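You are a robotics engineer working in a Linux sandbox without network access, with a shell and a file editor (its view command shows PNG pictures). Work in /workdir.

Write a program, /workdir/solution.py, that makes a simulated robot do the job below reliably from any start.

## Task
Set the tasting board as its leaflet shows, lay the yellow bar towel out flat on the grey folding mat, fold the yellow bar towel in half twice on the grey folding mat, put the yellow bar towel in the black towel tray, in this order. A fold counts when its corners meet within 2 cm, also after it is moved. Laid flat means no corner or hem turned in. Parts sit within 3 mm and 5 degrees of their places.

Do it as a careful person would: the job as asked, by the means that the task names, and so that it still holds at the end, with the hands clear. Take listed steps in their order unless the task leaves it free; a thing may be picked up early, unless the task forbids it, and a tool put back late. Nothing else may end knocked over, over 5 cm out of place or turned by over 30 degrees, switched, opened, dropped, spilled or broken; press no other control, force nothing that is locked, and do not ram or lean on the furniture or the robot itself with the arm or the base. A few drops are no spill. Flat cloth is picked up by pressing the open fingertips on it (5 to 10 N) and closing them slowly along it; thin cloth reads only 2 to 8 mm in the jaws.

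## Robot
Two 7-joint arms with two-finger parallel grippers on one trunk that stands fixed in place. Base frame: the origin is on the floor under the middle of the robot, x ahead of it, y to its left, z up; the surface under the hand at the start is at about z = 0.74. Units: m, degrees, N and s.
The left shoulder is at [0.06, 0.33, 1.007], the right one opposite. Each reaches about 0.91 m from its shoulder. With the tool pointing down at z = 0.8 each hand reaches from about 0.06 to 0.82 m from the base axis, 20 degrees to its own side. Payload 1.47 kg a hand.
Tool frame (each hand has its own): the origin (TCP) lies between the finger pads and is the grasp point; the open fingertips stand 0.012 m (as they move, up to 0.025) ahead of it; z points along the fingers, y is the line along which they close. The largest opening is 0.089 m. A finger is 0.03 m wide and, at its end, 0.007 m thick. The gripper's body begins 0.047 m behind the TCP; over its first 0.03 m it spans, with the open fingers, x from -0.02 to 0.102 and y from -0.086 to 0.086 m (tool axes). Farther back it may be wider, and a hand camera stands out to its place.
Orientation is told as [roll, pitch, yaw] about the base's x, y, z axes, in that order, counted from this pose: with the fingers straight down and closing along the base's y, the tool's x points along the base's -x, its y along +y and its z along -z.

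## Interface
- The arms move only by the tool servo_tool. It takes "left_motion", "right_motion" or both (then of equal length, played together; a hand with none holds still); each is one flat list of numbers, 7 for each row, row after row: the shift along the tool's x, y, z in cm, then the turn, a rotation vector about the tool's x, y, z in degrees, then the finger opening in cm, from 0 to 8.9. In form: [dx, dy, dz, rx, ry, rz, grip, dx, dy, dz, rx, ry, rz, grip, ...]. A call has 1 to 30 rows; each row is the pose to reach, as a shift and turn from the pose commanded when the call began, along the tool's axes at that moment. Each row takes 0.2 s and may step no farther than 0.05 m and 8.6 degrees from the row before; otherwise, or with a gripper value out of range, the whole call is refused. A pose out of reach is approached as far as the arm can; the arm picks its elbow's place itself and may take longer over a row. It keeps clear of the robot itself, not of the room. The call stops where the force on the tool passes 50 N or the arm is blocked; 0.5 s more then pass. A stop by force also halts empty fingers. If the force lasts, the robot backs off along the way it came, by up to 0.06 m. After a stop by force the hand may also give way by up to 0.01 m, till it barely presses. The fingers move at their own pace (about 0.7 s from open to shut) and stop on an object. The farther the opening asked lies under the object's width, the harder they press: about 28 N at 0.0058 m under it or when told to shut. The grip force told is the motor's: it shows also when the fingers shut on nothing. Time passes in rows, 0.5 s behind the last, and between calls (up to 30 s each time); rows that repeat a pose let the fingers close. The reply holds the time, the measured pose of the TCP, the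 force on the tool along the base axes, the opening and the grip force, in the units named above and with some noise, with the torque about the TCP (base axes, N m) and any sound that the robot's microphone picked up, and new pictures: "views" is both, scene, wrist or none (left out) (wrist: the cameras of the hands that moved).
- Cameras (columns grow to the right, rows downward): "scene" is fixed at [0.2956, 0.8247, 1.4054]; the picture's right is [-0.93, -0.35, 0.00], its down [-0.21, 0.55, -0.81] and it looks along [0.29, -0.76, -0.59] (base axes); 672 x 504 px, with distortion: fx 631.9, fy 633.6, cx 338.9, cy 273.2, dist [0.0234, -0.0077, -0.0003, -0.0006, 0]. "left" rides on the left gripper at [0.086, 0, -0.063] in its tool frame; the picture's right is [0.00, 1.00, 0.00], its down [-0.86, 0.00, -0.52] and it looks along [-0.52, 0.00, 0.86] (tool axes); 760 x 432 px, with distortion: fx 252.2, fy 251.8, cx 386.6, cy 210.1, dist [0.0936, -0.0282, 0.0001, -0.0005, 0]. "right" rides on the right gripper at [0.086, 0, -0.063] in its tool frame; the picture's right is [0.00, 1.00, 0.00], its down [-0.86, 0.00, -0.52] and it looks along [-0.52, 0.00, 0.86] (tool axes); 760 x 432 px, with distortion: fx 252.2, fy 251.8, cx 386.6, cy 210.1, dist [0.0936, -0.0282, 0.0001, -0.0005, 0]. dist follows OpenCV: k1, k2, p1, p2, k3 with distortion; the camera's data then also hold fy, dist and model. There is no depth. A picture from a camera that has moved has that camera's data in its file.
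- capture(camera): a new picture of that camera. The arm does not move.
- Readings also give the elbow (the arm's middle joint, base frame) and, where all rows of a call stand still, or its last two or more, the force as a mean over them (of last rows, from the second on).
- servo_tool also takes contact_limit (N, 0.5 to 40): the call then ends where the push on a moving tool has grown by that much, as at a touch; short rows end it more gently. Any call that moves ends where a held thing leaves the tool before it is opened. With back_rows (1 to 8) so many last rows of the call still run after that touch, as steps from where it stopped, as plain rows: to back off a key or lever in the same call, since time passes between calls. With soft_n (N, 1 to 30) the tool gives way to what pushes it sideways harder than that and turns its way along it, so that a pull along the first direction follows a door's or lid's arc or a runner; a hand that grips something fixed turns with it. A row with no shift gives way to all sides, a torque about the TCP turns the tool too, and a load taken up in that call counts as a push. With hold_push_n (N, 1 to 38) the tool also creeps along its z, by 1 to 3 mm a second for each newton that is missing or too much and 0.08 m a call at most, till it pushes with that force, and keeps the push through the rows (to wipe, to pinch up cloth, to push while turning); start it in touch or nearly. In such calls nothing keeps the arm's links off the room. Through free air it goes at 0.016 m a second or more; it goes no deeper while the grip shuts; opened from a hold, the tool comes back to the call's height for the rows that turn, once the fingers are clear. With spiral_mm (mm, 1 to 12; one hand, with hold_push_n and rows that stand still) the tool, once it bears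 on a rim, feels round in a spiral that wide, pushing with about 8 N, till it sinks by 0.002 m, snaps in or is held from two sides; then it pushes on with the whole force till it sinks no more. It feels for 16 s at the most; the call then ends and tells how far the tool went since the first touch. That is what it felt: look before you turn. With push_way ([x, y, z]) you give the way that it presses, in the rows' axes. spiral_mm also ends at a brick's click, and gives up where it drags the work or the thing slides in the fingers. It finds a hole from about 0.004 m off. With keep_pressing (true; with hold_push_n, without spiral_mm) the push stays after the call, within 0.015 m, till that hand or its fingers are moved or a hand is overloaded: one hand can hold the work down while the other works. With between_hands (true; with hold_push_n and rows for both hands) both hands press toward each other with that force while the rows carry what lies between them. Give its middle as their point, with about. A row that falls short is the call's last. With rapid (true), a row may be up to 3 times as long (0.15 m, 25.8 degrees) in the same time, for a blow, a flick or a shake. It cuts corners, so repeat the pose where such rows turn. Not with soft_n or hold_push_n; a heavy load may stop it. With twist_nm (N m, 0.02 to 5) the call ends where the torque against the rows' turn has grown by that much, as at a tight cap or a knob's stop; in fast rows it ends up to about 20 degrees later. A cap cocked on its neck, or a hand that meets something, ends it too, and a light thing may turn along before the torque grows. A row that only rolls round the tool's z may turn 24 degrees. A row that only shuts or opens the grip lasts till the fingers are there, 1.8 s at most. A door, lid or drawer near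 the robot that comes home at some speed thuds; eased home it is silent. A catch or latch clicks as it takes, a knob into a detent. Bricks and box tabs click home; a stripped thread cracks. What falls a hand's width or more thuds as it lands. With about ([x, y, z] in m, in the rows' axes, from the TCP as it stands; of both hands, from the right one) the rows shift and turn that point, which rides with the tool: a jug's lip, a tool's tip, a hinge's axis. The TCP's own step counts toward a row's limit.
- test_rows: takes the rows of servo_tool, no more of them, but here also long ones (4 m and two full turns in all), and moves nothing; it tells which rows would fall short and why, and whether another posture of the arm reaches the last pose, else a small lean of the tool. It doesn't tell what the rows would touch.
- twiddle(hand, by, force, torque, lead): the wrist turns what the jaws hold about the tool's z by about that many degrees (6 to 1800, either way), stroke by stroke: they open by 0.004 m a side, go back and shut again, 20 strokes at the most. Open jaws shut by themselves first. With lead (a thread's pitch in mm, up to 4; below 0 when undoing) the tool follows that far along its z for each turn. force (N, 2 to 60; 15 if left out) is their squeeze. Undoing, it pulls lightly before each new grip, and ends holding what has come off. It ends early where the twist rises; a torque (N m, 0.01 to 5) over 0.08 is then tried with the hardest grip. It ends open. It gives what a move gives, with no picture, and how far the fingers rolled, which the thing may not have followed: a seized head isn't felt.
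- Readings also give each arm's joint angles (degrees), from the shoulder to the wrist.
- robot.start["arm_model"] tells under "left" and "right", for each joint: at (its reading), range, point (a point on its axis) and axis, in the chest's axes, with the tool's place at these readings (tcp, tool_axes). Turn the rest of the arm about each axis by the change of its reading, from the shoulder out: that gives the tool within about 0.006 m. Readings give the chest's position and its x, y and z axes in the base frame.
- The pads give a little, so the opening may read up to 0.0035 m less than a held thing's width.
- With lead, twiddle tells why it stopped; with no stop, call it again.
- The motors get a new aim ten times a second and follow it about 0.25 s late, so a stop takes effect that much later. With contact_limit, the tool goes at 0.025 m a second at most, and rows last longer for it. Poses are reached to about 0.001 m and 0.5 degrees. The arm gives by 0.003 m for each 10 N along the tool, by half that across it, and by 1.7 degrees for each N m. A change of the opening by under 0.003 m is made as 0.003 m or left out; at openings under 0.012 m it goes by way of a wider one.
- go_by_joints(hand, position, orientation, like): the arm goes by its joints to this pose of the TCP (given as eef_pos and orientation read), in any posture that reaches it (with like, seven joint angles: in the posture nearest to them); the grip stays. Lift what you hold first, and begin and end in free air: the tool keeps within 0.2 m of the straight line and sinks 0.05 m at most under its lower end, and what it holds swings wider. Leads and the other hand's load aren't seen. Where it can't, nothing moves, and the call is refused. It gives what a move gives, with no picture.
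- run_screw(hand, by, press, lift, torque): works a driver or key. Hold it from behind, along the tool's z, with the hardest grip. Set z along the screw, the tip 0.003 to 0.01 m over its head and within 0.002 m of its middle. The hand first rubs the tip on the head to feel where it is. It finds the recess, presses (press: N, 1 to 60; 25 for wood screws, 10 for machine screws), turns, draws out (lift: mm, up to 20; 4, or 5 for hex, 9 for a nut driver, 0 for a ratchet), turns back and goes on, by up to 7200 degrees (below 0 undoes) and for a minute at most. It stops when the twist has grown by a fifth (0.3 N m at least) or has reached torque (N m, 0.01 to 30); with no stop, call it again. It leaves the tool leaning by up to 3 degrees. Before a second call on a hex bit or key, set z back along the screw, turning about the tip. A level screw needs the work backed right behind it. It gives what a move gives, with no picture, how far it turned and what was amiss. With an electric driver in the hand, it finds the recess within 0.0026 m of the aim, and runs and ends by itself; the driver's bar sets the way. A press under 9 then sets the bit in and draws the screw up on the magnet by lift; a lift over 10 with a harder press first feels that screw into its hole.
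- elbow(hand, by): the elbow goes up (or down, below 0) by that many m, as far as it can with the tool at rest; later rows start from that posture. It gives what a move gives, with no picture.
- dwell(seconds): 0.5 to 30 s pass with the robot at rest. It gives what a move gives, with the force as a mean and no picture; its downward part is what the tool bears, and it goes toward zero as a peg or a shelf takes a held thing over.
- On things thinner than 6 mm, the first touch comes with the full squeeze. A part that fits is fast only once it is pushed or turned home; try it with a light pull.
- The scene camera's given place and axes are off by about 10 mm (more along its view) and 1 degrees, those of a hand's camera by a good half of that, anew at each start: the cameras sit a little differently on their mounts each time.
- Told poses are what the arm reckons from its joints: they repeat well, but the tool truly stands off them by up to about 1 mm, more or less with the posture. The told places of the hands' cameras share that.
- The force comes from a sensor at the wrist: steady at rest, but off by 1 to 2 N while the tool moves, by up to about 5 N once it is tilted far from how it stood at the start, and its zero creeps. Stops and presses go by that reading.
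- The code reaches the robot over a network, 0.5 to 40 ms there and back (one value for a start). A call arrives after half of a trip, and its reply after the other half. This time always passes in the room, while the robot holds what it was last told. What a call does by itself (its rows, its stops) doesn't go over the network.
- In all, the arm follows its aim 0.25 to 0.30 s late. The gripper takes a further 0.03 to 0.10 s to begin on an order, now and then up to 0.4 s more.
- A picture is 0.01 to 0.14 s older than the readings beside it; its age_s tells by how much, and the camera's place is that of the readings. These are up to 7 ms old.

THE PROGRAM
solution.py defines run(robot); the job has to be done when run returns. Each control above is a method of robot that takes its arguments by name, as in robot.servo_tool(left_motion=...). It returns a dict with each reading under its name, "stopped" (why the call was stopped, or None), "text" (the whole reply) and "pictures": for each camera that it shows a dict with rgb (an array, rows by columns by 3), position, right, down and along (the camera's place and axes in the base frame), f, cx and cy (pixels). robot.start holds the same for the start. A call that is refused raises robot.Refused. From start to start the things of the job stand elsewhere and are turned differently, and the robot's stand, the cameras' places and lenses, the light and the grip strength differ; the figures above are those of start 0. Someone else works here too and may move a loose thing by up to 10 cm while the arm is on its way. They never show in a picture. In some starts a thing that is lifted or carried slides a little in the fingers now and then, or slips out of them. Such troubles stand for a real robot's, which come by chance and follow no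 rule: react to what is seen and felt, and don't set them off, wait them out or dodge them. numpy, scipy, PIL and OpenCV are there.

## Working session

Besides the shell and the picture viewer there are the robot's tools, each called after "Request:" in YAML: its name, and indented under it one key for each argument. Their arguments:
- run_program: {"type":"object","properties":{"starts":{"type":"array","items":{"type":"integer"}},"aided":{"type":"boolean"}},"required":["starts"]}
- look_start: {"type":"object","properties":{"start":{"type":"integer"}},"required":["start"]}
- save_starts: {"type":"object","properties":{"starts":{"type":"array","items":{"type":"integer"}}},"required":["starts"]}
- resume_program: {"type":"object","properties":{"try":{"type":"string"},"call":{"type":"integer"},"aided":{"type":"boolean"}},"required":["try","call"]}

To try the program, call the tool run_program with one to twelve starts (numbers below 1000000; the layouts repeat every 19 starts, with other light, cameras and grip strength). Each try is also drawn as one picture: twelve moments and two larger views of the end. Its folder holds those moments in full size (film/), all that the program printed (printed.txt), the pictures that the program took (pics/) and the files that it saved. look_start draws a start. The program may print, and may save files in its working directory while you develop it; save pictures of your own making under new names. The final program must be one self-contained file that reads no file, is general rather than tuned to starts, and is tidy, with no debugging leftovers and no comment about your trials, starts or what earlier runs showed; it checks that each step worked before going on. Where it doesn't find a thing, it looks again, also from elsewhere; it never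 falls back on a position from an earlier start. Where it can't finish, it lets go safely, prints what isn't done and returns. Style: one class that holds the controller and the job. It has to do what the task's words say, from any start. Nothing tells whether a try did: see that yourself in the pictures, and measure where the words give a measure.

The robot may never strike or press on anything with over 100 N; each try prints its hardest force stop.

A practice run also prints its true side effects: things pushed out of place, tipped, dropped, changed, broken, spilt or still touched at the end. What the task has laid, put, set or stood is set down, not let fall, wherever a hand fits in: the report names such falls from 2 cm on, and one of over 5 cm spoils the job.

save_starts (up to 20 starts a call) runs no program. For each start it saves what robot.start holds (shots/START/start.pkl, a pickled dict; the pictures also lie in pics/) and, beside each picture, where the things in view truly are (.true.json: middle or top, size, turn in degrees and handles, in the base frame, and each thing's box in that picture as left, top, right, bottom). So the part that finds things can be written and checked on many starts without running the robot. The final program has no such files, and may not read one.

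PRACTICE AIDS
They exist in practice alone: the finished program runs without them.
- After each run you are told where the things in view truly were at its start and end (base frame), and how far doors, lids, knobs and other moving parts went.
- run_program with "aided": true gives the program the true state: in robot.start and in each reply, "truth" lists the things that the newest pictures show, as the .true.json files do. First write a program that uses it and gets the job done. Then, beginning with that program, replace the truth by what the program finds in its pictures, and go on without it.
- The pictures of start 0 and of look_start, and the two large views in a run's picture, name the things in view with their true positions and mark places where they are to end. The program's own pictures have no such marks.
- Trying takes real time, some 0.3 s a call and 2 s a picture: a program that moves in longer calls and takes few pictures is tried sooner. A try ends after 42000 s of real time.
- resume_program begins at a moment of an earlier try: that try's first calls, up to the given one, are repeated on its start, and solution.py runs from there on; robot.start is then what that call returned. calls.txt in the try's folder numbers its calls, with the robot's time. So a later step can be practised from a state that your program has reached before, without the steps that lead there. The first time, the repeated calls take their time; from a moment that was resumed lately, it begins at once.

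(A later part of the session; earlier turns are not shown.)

View /workdir/tmp/a.png

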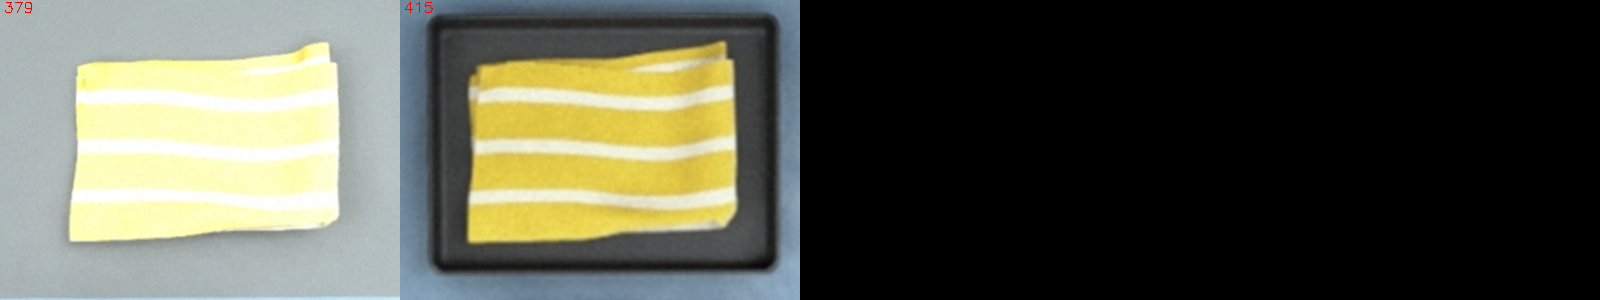

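Request:
run_program:
  starts: [608,609,610,611,613,616,621,622,623,624,625,626]

```text
start 608: the program ran to its end; ended at 713 s after 385 calls; force stops 0; side effects: none; picture: runs/203_start608/film.png
truly, at the start (base frame, m): tasting board middle [0.52, 0.165, 0.752], turned -94.0 degrees; orange tasting cup middle [0.397, 0.114, 0.766], turned 87.0 degrees; orange name sign middle [0.336, 0.132, 0.78], turned -95.0 degrees; green tasting cup middle [0.402, 0.278, 0.766], turned 32.0 degrees; green name sign middle [0.297, 0.345, 0.78], turned 101.0 degrees; purple tasting cup middle [0.405, 0.195, 0.766], turned 90.0 degrees; purple name sign middle [0.54, 0.342, 0.78], turned 102.0 degrees; cocoa shaker middle [0.329, 0.018, 0.769], turned 163.0 degrees; yellow bar towel middle [0.714, -0.174, 0.745], its own corners [[0.669, 0.013, 0.741], [0.736, -0.127, 0.743], [0.731, -0.258, 0.744], [0.666, -0.054, 0.742]], 44% lying open; grey folding mat top [0.47, -0.25, 0.74], turned 90.0 degrees; black towel tray inside top [0.72, 0.205, 0.744], turned 90.0 degrees
truly, at the end (base frame, m): tasting board middle [0.52, 0.165, 0.752], turned -94.0 degrees; orange tasting cup middle [0.509, 0.254, 0.778], turned -4.0 degrees; orange name sign middle [0.563, 0.25, 0.789], turned -95.0 degrees; green tasting cup middle [0.503, 0.189, 0.778], turned -13.0 degrees; green name sign middle [0.558, 0.184, 0.789], turned 85.0 degrees; purple tasting cup middle [0.499, 0.123, 0.778], turned 15.0 degrees; purple name sign middle [0.553, 0.119, 0.789], turned 86.0 degrees; cocoa shaker middle [0.539, 0.058, 0.781], turned 119.0 degrees; yellow bar towel middle [0.72, 0.22, 0.749], its own corners [[0.785, 0.318, 0.749], [0.788, 0.317, 0.746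], [0.784, 0.316, 0.746], [0.786, 0.313, 0.745]], 26% lying open; grey folding mat top [0.47, -0.25, 0.74], turned 90.0 degrees; black towel tray inside top [0.72, 0.206, 0.744], turned 90.0 degrees; orange t-shirt middle [0.46, -0.655, 0.749], its own corners (two of the hem, then the upper outer ends) [[0.488, -0.639, 0.748], [0.566, -0.561, 0.755], [0.54, -0.879, 0.741], [0.561, -0.588, 0.748]], the middle of its top edge [0.584, -0.624, 0.742], 46% lying open

start 609: the program ran to its end; ended at 741 s after 378 calls; force stops 0; side effects: none; picture: runs/203_start609/film.png
truly, at the start (base frame, m): tasting board middle [0.486, 0.126, 0.752], turned -95.0 degrees; orange tasting cup middle [0.372, 0.125, 0.766], turned 72.0 degrees; orange name sign middle [0.267, 0.203, 0.78], turned -82.0 degrees; green tasting cup middle [0.36, 0.414, 0.766], turned -180.0 degrees; green name sign middle [0.285, 0.272, 0.78], turned -74.0 degrees; purple tasting cup middle [0.36, 0.227, 0.766], turned 176.0 degrees; purple name sign middle [0.366, 0.337, 0.78], turned 46.0 degrees; cocoa shaker middle [0.277, 0.091, 0.769], turned 9.0 degrees; yellow bar towel middle [0.683, -0.099, 0.744], its own corners [[0.646, 0.089, 0.741], [0.708, -0.055, 0.743], [0.695, -0.186, 0.744], [0.64, 0.023, 0.742]], 44% lying open; grey folding mat top [0.42, -0.2, 0.74], turned 90.0 degrees; black towel tray inside top [0.67, 0.255, 0.744], turned 90.0 degrees; black towel tray middle [0.67, 0.255, 0.752], turned -90.0 degrees
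truly, at the end (base frame, m): tasting board middle [0.484, 0.15, 0.752], turned -95.0 degrees; orange tasting cup middle [0.473, 0.239, 0.778], turned 8.0 degrees; orange name sign middle [0.528, 0.236, 0.789], turned -95.0 degrees; green tasting cup middle [0.468, 0.173, 0.778], turned 66.0 degrees; green name sign middle [0.523, 0.17, 0.789], turned -94.0 degrees; purple tasting cup middle [0.463, 0.108, 0.778], turned 103.0 degrees; purple name sign middle [0.517, 0.104, 0.789], turned -95.0 degrees; cocoa shaker middle [0.503, 0.043, 0.781], turned -36.0 degrees; yellow bar towel middle [0.671, 0.269, 0.749], its own corners [[0.741, 0.364, 0.747], [0.744, 0.363, 0.746], [0.739, 0.361, 0.745], [0.74, 0.355, 0.745]], 26% lying open; grey folding mat top [0.42, -0.2, 0.74], turned 90.0 degrees; black towel tray inside top [0.67, 0.255, 0.744], turned 90.0 degrees; orange t-shirt middle [0.41, -0.605, 0.749], its own corners (two of the hem, then the upper outer ends) [[0.438, -0.589, 0.748], [0.516, -0.511, 0.755], [0.49, -0.829, 0.741], [0.511, -0.538, 0.748]], the middle of its top edge [0.534, -0.574, 0.742], 46% lying open; short post middle [0.525, 0.725, 0.779], turned 90.0 degrees

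start 610: the program ran to its end; ended at 686 s after 347 calls; force stops 0; side effects: none; picture: runs/203_start610/film.png
truly, at the start (base frame, m): tasting board middle [0.488, 0.146, 0.752], turned -96.0 degrees; orange tasting cup middle [0.368, 0.069, 0.766], turned -131.0 degrees; orange name sign middle [0.263, 0.222, 0.78], turned -123.0 degrees; green tasting cup middle [0.342, 0.333, 0.766], turned 78.0 degrees; green name sign middle [0.269, 0.316, 0.78], turned -75.0 degrees; purple tasting cup middle [0.342, 0.199, 0.766], turned -59.0 degrees; purple name sign middle [0.36, 0.393, 0.78], turned 179.0 degrees; cocoa shaker middle [0.28, 0.079, 0.769], turned 144.0 degrees; yellow bar towel middle [0.654, -0.14, 0.744], its own corners [[0.624, 0.05, 0.741], [0.678, -0.093, 0.743], [0.664, -0.226, 0.744], [0.616, -0.016, 0.742]], 44% lying open; grey folding mat top [0.42, -0.2, 0.74], turned 90.0 degrees; black towel tray inside top [0.67, 0.255, 0.744], turned 90.0 degrees; black towel tray middle [0.67, 0.255, 0.752], turned -90.0 degrees
truly, at the end (base frame, m): tasting board middle [0.488, 0.146, 0.752], turned -96.0 degrees; orange tasting cup middle [0.48, 0.235, 0.778], turned 173.0 degrees; orange name sign middle [0.534, 0.229, 0.789], turned 84.0 degrees; green tasting cup middle [0.472, 0.17, 0.778], turned -19.0 degrees; green name sign middle [0.527, 0.164, 0.789], turned -96.0 degrees; purple tasting cup middle [0.466, 0.104, 0.778], turned -125.0 degrees; purple name sign middle [0.521, 0.098, 0.789], turned 84.0 degrees; cocoa shaker middle [0.505, 0.037, 0.781], turned 97.0 degrees; yellow bar towel middle [0.671, 0.264, 0.749], its own corners [[0.729, 0.364, 0.754], [0.73, 0.36, 0.753], [0.734, 0.363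, 0.749], [0.738, 0.358, 0.745]], 27% lying open; grey folding mat top [0.42, -0.2, 0.74], turned 90.0 degrees; black towel tray inside top [0.67, 0.255, 0.744], turned 90.0 degrees; orange t-shirt middle [0.41, -0.605, 0.749], its own corners (two of the hem, then the upper outer ends) [[0.438, -0.59, 0.748], [0.516, -0.511, 0.755], [0.49, -0.83, 0.741], [0.511, -0.538, 0.748]], the middle of its top edge [0.534, -0.575, 0.742], 46% lying open

start 611: the program ran to its end; ended at 719 s after 375 calls; force stops 0; side effects: none; picture: runs/203_start611/film.png
truly, at the start (base frame, m): tasting board middle [0.471, 0.235, 0.752], turned -89.0 degrees; orange tasting cup middle [0.348, 0.096, 0.766], turned -114.0 degrees; orange name sign middle [0.29, 0.218, 0.78], turned -66.0 degrees; green tasting cup middle [0.356, 0.356, 0.766], turned -153.0 degrees; green name sign middle [0.263, 0.101, 0.78], turned -82.0 degrees; purple tasting cup middle [0.363, 0.274, 0.766], turned 71.0 degrees; purple name sign middle [0.356, 0.208, 0.78], turned -173.0 degrees; cocoa shaker middle [0.347, 0.162, 0.769], turned -97.0 degrees; yellow bar towel middle [0.669, -0.118, 0.744], its own corners [[0.645, 0.073, 0.741], [0.698, -0.072, 0.743], [0.678, -0.203, 0.743], [0.635, 0.007, 0.742]], 43% lying open; grey folding mat top [0.42, -0.2, 0.74], turned 90.0 degrees; black towel tray inside top [0.67, 0.255, 0.744], turned 90.0 degrees; black towel tray middle [0.67, 0.255, 0.752], turned -90.0 degrees
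truly, at the end (base frame, m): tasting board middle [0.471, 0.235, 0.752], turned -89.0 degrees; orange tasting cup middle [0.451, 0.323, 0.778], turned -163.0 degrees; orange name sign middle [0.505, 0.324, 0.789], turned -89.0 degrees; green tasting cup middle [0.452, 0.256, 0.778], turned 158.0 degrees; green name sign middle [0.507, 0.258, 0.789], turned -89.0 degrees; purple tasting cup middle [0.454, 0.19, 0.778], turned -17.0 degrees; purple name sign middle [0.508, 0.192, 0.789], turned 91.0 degrees; cocoa shaker middle [0.501, 0.13, 0.781], turned -156.0 degrees; yellow bar towel middle [0.671, 0.26, 0.749], its own corners [[0.731, 0.361, 0.755], [0.732, 0.355, 0.754], [0.733, 0.361, 0.748], [0.739, 0.353, 0.745]], 27% lying open; grey folding mat top [0.42, -0.2, 0.74], turned 90.0 degrees; black towel tray inside top [0.67, 0.255, 0.744], turned 90.0 degrees; orange t-shirt middle [0.41, -0.605, 0.749], its own corners (two of the hem, then the upper outer ends) [[0.438, -0.59, 0.748], [0.516, -0.511, 0.755], [0.49, -0.83, 0.741], [0.511, -0.538, 0.748]], the middle of its top edge [0.534, -0.575, 0.742], 46% lying open

start 613: the program ran to its end; ended at 743 s after 396 calls; force stops 0; side effects: none; picture: runs/203_start613/film.png
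truly, at the start (base frame, m): tasting board middle [0.421, 0.145, 0.752], turned -84.0 degrees; orange tasting cup middle [0.258, 0.206, 0.766], turned 91.0 degrees; orange name sign middle [0.282, 0.427, 0.78], turned -8.0 degrees; green tasting cup middle [0.235, 0.364, 0.766], turned -144.0 degrees; green name sign middle [0.314, 0.289, 0.78], turned 112.0 degrees; purple tasting cup middle [0.261, 0.136, 0.766], turned 3.0 degrees; purple name sign middle [0.318, 0.133, 0.78], turned -104.0 degrees; cocoa shaker middle [0.342, 0.428, 0.769], turned -96.0 degrees; yellow bar towel middle [0.634, -0.072, 0.744], its own corners [[0.592, 0.116, 0.741], [0.657, -0.024, 0.743], [0.652, -0.154, 0.743], [0.588, 0.049, 0.742]], 44% lying open; grey folding mat top [0.37, -0.15, 0.74], turned 90.0 degrees; black towel tray inside top [0.62, 0.305, 0.744], turned 90.0 degrees; black towel tray middle [0.62, 0.305, 0.752], turned -90.0 degrees
truly, at the end (base frame, m): tasting board middle [0.411, 0.177, 0.752], turned -83.0 degrees; orange tasting cup middle [0.382, 0.262, 0.778], turned 69.0 degrees; orange name sign middle [0.437, 0.269, 0.789], turned -83.0 degrees; green tasting cup middle [0.39, 0.196, 0.778], turned 124.0 degrees; green name sign middle [0.445, 0.204, 0.789], turned 97.0 degrees; purple tasting cup middle [0.398, 0.132, 0.778], turned -39.0 degrees; purple name sign middle [0.452, 0.138, 0.789], turned -83.0 degrees; cocoa shaker middle [0.45, 0.076, 0.781], turned 161.0 degrees; yellow bar towel middle [0.618, 0.317, 0.749], its own corners [[0.68, 0.416, 0.749], [0.681, 0.416, 0.747], [0.679, 0.417, 0.746], [0.681, 0.415, 0.745]], 27% lying open; grey folding mat top [0.37, -0.15, 0.74], turned 90.0 degrees; black towel tray inside top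 [0.62, 0.305, 0.744], turned 90.0 degrees; orange t-shirt middle [0.36, -0.555, 0.749], its own corners (two of the hem, then the upper outer ends) [[0.388, -0.54, 0.748], [0.465, -0.461, 0.755], [0.44, -0.78, 0.741], [0.461, -0.488, 0.748]], the middle of its top edge [0.484, -0.525, 0.742], 46% lying open

start 616: the program ran to its end; ended at 807 s after 408 calls; force stops 0; side effects: none; picture: runs/203_start616/film.png
truly, at the start (base frame, m): tasting board middle [0.465, 0.11, 0.752], turned 91.0 degrees; orange tasting cup middle [0.345, 0.154, 0.766], turned 91.0 degrees; orange name sign middle [0.254, 0.303, 0.78], turned 66.0 degrees; green tasting cup middle [0.35, 0.36, 0.766], turned 62.0 degrees; green name sign middle [0.287, 0.183, 0.78], turned -108.0 degrees; purple tasting cup middle [0.352, 0.242, 0.766], turned 69.0 degrees; purple name sign middle [0.3, 0.071, 0.78], turned -131.0 degrees; cocoa shaker middle [0.363, 0.087, 0.769], turned 92.0 degrees; yellow bar towel middle [0.706, -0.099, 0.744], its own corners [[0.659, 0.087, 0.741], [0.73, -0.049, 0.743], [0.726, -0.18, 0.743], [0.657, 0.02, 0.742]], 44% lying open; grey folding mat top [0.42, -0.2, 0.74], turned 90.0 degrees; black towel tray inside top [0.67, 0.255, 0.744], turned 90.0 degrees; black towel tray middle [0.67, 0.255, 0.752], turned -90.0 degrees
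truly, at the end (base frame, m): tasting board middle [0.469, 0.15, 0.752], turned 88.0 degrees; orange tasting cup middle [0.484, 0.061, 0.778], turned 36.0 degrees; orange name sign middle [0.429, 0.063, 0.789], turned -92.0 degrees; green tasting cup middle [0.486, 0.127, 0.778], turned -41.0 degrees; green name sign middle [0.431, 0.129, 0.789], turned -92.0 degrees; purple tasting cup middle [0.488, 0.192, 0.778], turned -4.0 degrees; purple name sign middle [0.434, 0.195, 0.789], turned -92.0 degrees; cocoa shaker middle [0.445, 0.256, 0.781], turned 19.0 degrees; yellow bar towel middle [0.671, 0.269, 0.749], its own corners [[0.737, 0.366, 0.753], [0.737, 0.364, 0.752], [0.742, 0.359, 0.746], [0.745, 0.357, 0.745]], 27% lying open; grey folding mat top [0.42, -0.2, 0.74], turned 90.0 degrees; black towel tray inside top [0.67, 0.255, 0.744], turned 90.0 degrees; orange t-shirt middle [0.41, -0.605, 0.749], its own corners (two of the hem, then the upper outer ends) [[0.438, -0.589, 0.748], [0.516, -0.511, 0.755], [0.49, -0.829, 0.741], [0.511, -0.538, 0.748]], the middle of its top edge [0.534, -0.574, 0.742], 46% lying open

start 621: the program ran to its end; ended at 1085 s after 561 calls; force stops 0; side effects: none; picture: runs/203_start621/film.png
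truly, at the start (base frame, m): tasting board middle [0.476, 0.223, 0.752], turned -80.0 degrees; orange tasting cup middle [0.277, 0.144, 0.766], turned -23.0 degrees; orange name sign middle [0.293, 0.399, 0.78], turned -146.0 degrees; green tasting cup middle [0.369, 0.413, 0.766], turned 51.0 degrees; green name sign middle [0.306, 0.223, 0.78], turned 56.0 degrees; purple tasting cup middle [0.354, 0.3, 0.766], turned 95.0 degrees; purple name sign middle [0.352, 0.132, 0.78], turned -29.0 degrees; cocoa shaker middle [0.522, 0.398, 0.769], turned -54.0 degrees; yellow bar towel middle [0.67, -0.105, 0.744], its own corners [[0.625, 0.082, 0.741], [0.694, -0.058, 0.743], [0.687, -0.191, 0.743], [0.621, 0.015, 0.742]], 44% lying open; grey folding mat top [0.42, -0.15, 0.74], turned 90.0 degrees; black towel tray inside top [0.67, 0.305, 0.744], turned 90.0 degrees
truly, at the end (base frame, m): tasting board middle [0.476, 0.223, 0.752], turned -79.0 degrees; orange tasting cup middle [0.443, 0.306, 0.778], turned -63.0 degrees; orange name sign middle [0.496, 0.316, 0.789], turned 101.0 degrees; green tasting cup middle [0.455, 0.241, 0.778], turned -48.0 degrees; green name sign middle [0.508, 0.251, 0.789], turned -79.0 degrees; purple tasting cup middle [0.466, 0.177, 0.778], turned 24.0 degrees; purple name sign middle [0.52, 0.186, 0.789], turned -80.0 degrees; cocoa shaker middle [0.523, 0.123, 0.781], turned -139.0 degrees; yellow bar towel middle [0.429, -0.157, 0.741], its own corners [[0.293, -0.367, 0.743], [0.564, -0.356, 0.749], [0.554, 0.053, 0.743], [0.304, 0.013, 0.752]], 100% lying open; grey folding mat top [0.42, -0.15, 0.74], turned 90.0 degrees; black towel tray inside top [0.67, 0.305, 0.744], turned 90.0 degrees; orange t-shirt middle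 [0.41, -0.555, 0.749], its own corners (two of the hem, then the upper outer ends) [[0.438, -0.54, 0.748], [0.516, -0.461, 0.755], [0.49, -0.78, 0.741], [0.511, -0.488, 0.748]], the middle of its top edge [0.534, -0.525, 0.742], 46% lying open
Not done: lay the towel out, fold the towel twice, put the towel in the tray (the towel does not lie flat).

start 622: the program ran to its end; ended at 760 s after 391 calls; force stops 0; side effects: none; picture: runs/203_start622/film.png
truly, at the start (base frame, m): tasting board middle [0.489, 0.162, 0.752], turned -85.0 degrees; orange tasting cup middle [0.283, 0.397, 0.766], turned -84.0 degrees; orange name sign middle [0.321, 0.263, 0.78], turned 1.0 degrees; green tasting cup middle [0.29, 0.081, 0.766], turned 174.0 degrees; green name sign middle [0.362, 0.133, 0.78], turned 158.0 degrees; purple tasting cup middle [0.359, 0.21, 0.766], turned 85.0 degrees; purple name sign middle [0.273, 0.32, 0.78], turned -104.0 degrees; cocoa shaker middle [0.353, 0.076, 0.769], turned -56.0 degrees; yellow bar towel middle [0.676, -0.089, 0.744], its own corners [[0.638, 0.101, 0.741], [0.703, -0.044, 0.743], [0.692, -0.173, 0.743], [0.632, 0.033, 0.742]], 44% lying open; grey folding mat top [0.42, -0.2, 0.74], turned 90.0 degrees; black towel tray inside top [0.67, 0.255, 0.744], turned 90.0 degrees; black towel tray middle [0.67, 0.255, 0.752], turned -90.0 degrees
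truly, at the end (base frame, m): tasting board middle [0.489, 0.162, 0.752], turned -85.0 degrees; orange tasting cup middle [0.463, 0.248, 0.778], turned 171.0 degrees; orange name sign middle [0.517, 0.253, 0.789], turned -84.0 degrees; green tasting cup middle [0.469, 0.183, 0.778], turned 141.0 degrees; green name sign middle [0.523, 0.187, 0.789], turned 95.0 degrees; purple tasting cup middle [0.475, 0.117, 0.778], turned 20.0 degrees; purple name sign middle [0.53, 0.122, 0.789], turned 95.0 degrees; cocoa shaker middle [0.527, 0.059, 0.781], turned -96.0 degrees; yellow bar towel middle [0.669, 0.264, 0.749], its own corners [[0.738, 0.36, 0.752], [0.738, 0.36, 0.747], [0.737, 0.359, 0.746], [0.735, 0.355, 0.745]], 25% lying open; grey folding mat top [0.42, -0.2, 0.74], turned 90.0 degrees; black towel tray inside top [0.67, 0.255, 0.744], turned 90.0 degrees; orange t-shirt middle [0.41, -0.605, 0.749], its own corners (two of the hem, then the upper outer ends) [[0.438, -0.59, 0.748], [0.516, -0.511, 0.755], [0.49, -0.83, 0.741], [0.511, -0.538, 0.748]], the middle of its top edge [0.534, -0.575, 0.742], 46% lying open

start 623: the program ran to its end; ended at 773 s after 393 calls; force stops 0; side effects: none; picture: runs/203_start623/film.png
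truly, at the start (base frame, m): tasting board middle [0.427, 0.113, 0.752], turned 83.0 degrees; orange tasting cup middle [0.428, 0.308, 0.766], turned -7.0 degrees; orange name sign middle [0.235, 0.349, 0.78], turned -15.0 degrees; green tasting cup middle [0.411, 0.382, 0.766], turned -86.0 degrees; green name sign middle [0.223, 0.194, 0.78], turned -130.0 degrees; purple tasting cup middle [0.265, 0.286, 0.766], turned 77.0 degrees; purple name sign middle [0.267, 0.117, 0.78], turned 54.0 degrees; cocoa shaker middle [0.35, 0.406, 0.769], turned -18.0 degrees; yellow bar towel middle [0.656, -0.05, 0.744], its own corners [[0.609, 0.137, 0.741], [0.68, 0.0, 0.743], [0.676, -0.131, 0.743], [0.607, 0.07, 0.742]], 44% lying open; grey folding mat top [0.37, -0.15, 0.74], turned 90.0 degrees; black towel tray inside top [0.62, 0.305, 0.744], turned 90.0 degrees; short post middle [0.475, 0.775, 0.779], turned 90.0 degrees; valve rod middle [0.55, 0.75, 0.781], turned -90.0 degrees; valve stand middle [0.55, 0.75, 0.753], turned 90.0 degrees; water glass lid middle [0.64, 0.74, 0.747], turned -90.0 degrees; large shelf middle [0.6, 0.875, 0.75], turned -90.0 degrees
truly, at the end (base frame, m): tasting board middle [0.445, 0.192, 0.752], turned 77.0 degrees; orange tasting cup middle [0.443, 0.103, 0.778], turned -72.0 degrees; orange name sign middle [0.39, 0.115, 0.789], turned -103.0 degrees; green tasting cup middle [0.457, 0.167, 0.778], turned 160.0 degrees; green name sign middle [0.404, 0.179, 0.789], turned 77.0 degrees; purple tasting cup middle [0.473, 0.23, 0.778], turned -16.0 degrees; purple name sign middle [0.42, 0.243, 0.789], turned 76.0 degrees; cocoa shaker middle [0.442, 0.301, 0.781], turned -135.0 degrees; yellow bar towel middle [0.626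, 0.318, 0.749], its own corners [[0.691, 0.417, 0.752], [0.691, 0.415, 0.751], [0.689, 0.415, 0.747], [0.688, 0.412, 0.745]], 26% lying open; grey folding mat top [0.37, -0.15, 0.74], turned 90.0 degrees; black towel tray inside top [0.626, 0.306, 0.744], turned 90.0 degrees; orange t-shirt middle [0.36, -0.555, 0.749], its own corners (two of the hem, then the upper outer ends) [[0.388, -0.54, 0.748], [0.466, -0.461, 0.755], [0.44, -0.78, 0.741], [0.461, -0.488, 0.748]], the middle of its top edge [0.484, -0.525, 0.742], 46% lying open

start 624: the program ran to its end; ended at 704 s after 358 calls; force stops 0; side effects: none; picture: runs/203_start624/film.png
truly, at the start (base frame, m): tasting board middle [0.489, 0.273, 0.752], turned 92.0 degrees; orange tasting cup middle [0.264, 0.114, 0.766], turned -138.0 degrees; orange name sign middle [0.507, 0.086, 0.78], turned 172.0 degrees; green tasting cup middle [0.374, 0.264, 0.766], turned 33.0 degrees; green name sign middle [0.357, 0.387, 0.78], turned -99.0 degrees; purple tasting cup middle [0.281, 0.226, 0.766], turned -60.0 degrees; purple name sign middle [0.292, 0.314, 0.78], turned -128.0 degrees; cocoa shaker middle [0.372, 0.192, 0.769], turned 0.0 degrees; yellow bar towel middle [0.667, -0.13, 0.744], its own corners [[0.613, 0.055, 0.741], [0.685, -0.081, 0.743], [0.687, -0.212, 0.743], [0.612, -0.013, 0.742]], 44% lying open; grey folding mat top [0.42, -0.2, 0.74], turned 90.0 degrees; black towel tray inside top [0.67, 0.255, 0.744], turned 90.0 degrees; black towel tray middle [0.67, 0.255, 0.752], turned -90.0 degrees
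truly, at the end (base frame, m): tasting board middle [0.489, 0.273, 0.752], turned 92.0 degrees; orange tasting cup middle [0.51, 0.185, 0.778], turned -176.0 degrees; orange name sign middle [0.456, 0.183, 0.789], turned 92.0 degrees; green tasting cup middle [0.508, 0.25, 0.778], turned -15.0 degrees; green name sign middle [0.453, 0.249, 0.789], turned 92.0 degrees; purple tasting cup middle [0.507, 0.317, 0.778], turned -114.0 degrees; purple name sign middle [0.452, 0.315, 0.789], turned 92.0 degrees; cocoa shaker middle [0.459, 0.377, 0.781], turned 106.0 degrees; yellow bar towel middle [0.673, 0.266, 0.749], its own corners [[0.733, 0.365, 0.75], [0.736, 0.363, 0.746], [0.74, 0.359, 0.746], [0.742, 0.358, 0.745]], 28% lying open; grey folding mat top [0.42, -0.2, 0.74], turned 90.0 degrees; black towel tray inside top [0.67, 0.255, 0.744], turned 90.0 degrees; orange t-shirt middle [0.41, -0.605, 0.749], its own corners (two of the hem, then the upper outer ends) [[0.438, -0.59, 0.748], [0.516, -0.511, 0.755], [0.49, -0.83, 0.741], [0.511, -0.538, 0.748]], the middle of its top edge [0.534, -0.575, 0.742], 46% lying open

start 625: the program ran to its end; ended at 737 s after 379 calls; force stops 0; side effects: none; picture: runs/203_start625/film.png
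truly, at the start (base frame, m): tasting board middle [0.494, 0.201, 0.752], turned -89.0 degrees; orange tasting cup middle [0.373, 0.084, 0.766], turned 74.0 degrees; orange name sign middle [0.268, 0.414, 0.78], turned 145.0 degrees; green tasting cup middle [0.394, 0.315, 0.766], turned 169.0 degrees; green name sign middle [0.389, 0.175, 0.78], turned 34.0 degrees; purple tasting cup middle [0.263, 0.284, 0.766], turned -74.0 degrees; purple name sign middle [0.354, 0.251, 0.78], turned 23.0 degrees; cocoa shaker middle [0.277, 0.119, 0.769], turned 57.0 degrees; yellow bar towel middle [0.683, -0.092, 0.744], its own corners [[0.646, 0.096, 0.741], [0.71, -0.046, 0.743], [0.698, -0.177, 0.743], [0.64, 0.03, 0.742]], 43% lying open; grey folding mat top [0.42, -0.2, 0.74], turned 90.0 degrees; black towel tray inside top [0.67, 0.255, 0.744], turned 90.0 degrees; black towel tray middle [0.67, 0.255, 0.752], turned -90.0 degrees
truly, at the end (base frame, m): tasting board middle [0.494, 0.201, 0.752], turned -89.0 degrees; orange tasting cup middle [0.475, 0.289, 0.778], turned 10.0 degrees; orange name sign middle [0.529, 0.29, 0.789], turned 91.0 degrees; green tasting cup middle [0.476, 0.224, 0.778], turned 79.0 degrees; green name sign middle [0.53, 0.224, 0.789], turned -89.0 degrees; purple tasting cup middle [0.476, 0.158, 0.778], turned -153.0 degrees; purple name sign middle [0.531, 0.158, 0.789], turned -90.0 degrees; cocoa shaker middle [0.523, 0.096, 0.781], turned 8.0 degrees; yellow bar towel middle [0.671, 0.266, 0.749], its own corners [[0.733, 0.365, 0.753], [0.733, 0.364, 0.751], [0.735, 0.365, 0.747], [0.74, 0.358, 0.745]], 27% lying open; grey folding mat top [0.42, -0.2, 0.74], turned 90.0 degrees; black towel tray inside top [0.67, 0.255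, 0.744], turned 90.0 degrees; orange t-shirt middle [0.41, -0.605, 0.749], its own corners (two of the hem, then the upper outer ends) [[0.438, -0.59, 0.748], [0.516, -0.511, 0.755], [0.49, -0.83, 0.741], [0.511, -0.538, 0.748]], the middle of its top edge [0.534, -0.575, 0.742], 46% lying open; short post middle [0.525, 0.725, 0.779], turned 90.0 degrees

start 626: the program ran to its end; ended at 690 s after 367 calls; force stops 0; side effects: none; picture: runs/203_start626/film.png
truly, at the start (base frame, m): tasting board middle [0.48, 0.327, 0.752], turned -89.0 degrees; orange tasting cup middle [0.321, 0.278, 0.766], turned 113.0 degrees; orange name sign middle [0.318, 0.172, 0.78], turned 100.0 degrees; green tasting cup middle [0.348, 0.492, 0.766], turned 31.0 degrees; green name sign middle [0.394, 0.157, 0.78], turned -171.0 degrees; purple tasting cup middle [0.337, 0.372, 0.766], turned 72.0 degrees; purple name sign middle [0.261, 0.387, 0.78], turned -74.0 degrees; cocoa shaker middle [0.266, 0.212, 0.769], turned -77.0 degrees; yellow bar towel middle [0.675, -0.029, 0.744], its own corners [[0.636, 0.16, 0.741], [0.7, 0.02, 0.743], [0.691, -0.111, 0.743], [0.63, 0.093, 0.742]], 43% lying open; grey folding mat top [0.42, -0.1, 0.74], turned 90.0 degrees; black towel tray inside top [0.67, 0.355, 0.744], turned 90.0 degrees; black towel tray middle [0.67, 0.355, 0.752], turned -90.0 degrees; valve rod middle [0.6, 0.8, 0.781], turned -90.0 degrees
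truly, at the end (base frame, m): tasting board middle [0.48, 0.327, 0.752], turned -89.0 degrees; orange tasting cup middle [0.46, 0.415, 0.778], turned -146.0 degrees; orange name sign middle [0.514, 0.416, 0.789], turned -89.0 degrees; green tasting cup middle [0.46, 0.349, 0.778], turned 92.0 degrees; green name sign middle [0.515, 0.35, 0.789], turned -89.0 degrees; purple tasting cup middle [0.462, 0.283, 0.778], turned -27.0 degrees; purple name sign middle [0.518, 0.284, 0.789], turned -89.0 degrees; cocoa shaker middle [0.51, 0.222, 0.781], turned -136.0 degrees; yellow bar towel middle [0.672, 0.369, 0.749], its own corners [[0.737, 0.465, 0.754], [0.736, 0.465, 0.752], [0.739, 0.464, 0.747], [0.739, 0.462, 0.745]], 27% lying open; grey folding mat top [0.42, -0.1, 0.74], turned 90.0 degrees; black towel tray inside top [0.67, 0.355, 0.744], turned 90.0 degrees; orange t-shirt middle [0.41, -0.505, 0.749], its own corners (two of the hem, then the upper outer ends) [[0.438, -0.489, 0.748], [0.516, -0.411, 0.755], [0.49, -0.729, 0.741], [0.511, -0.438, 0.748]], the middle of its top edge [0.534, -0.474, 0.742], 46% lying open
```

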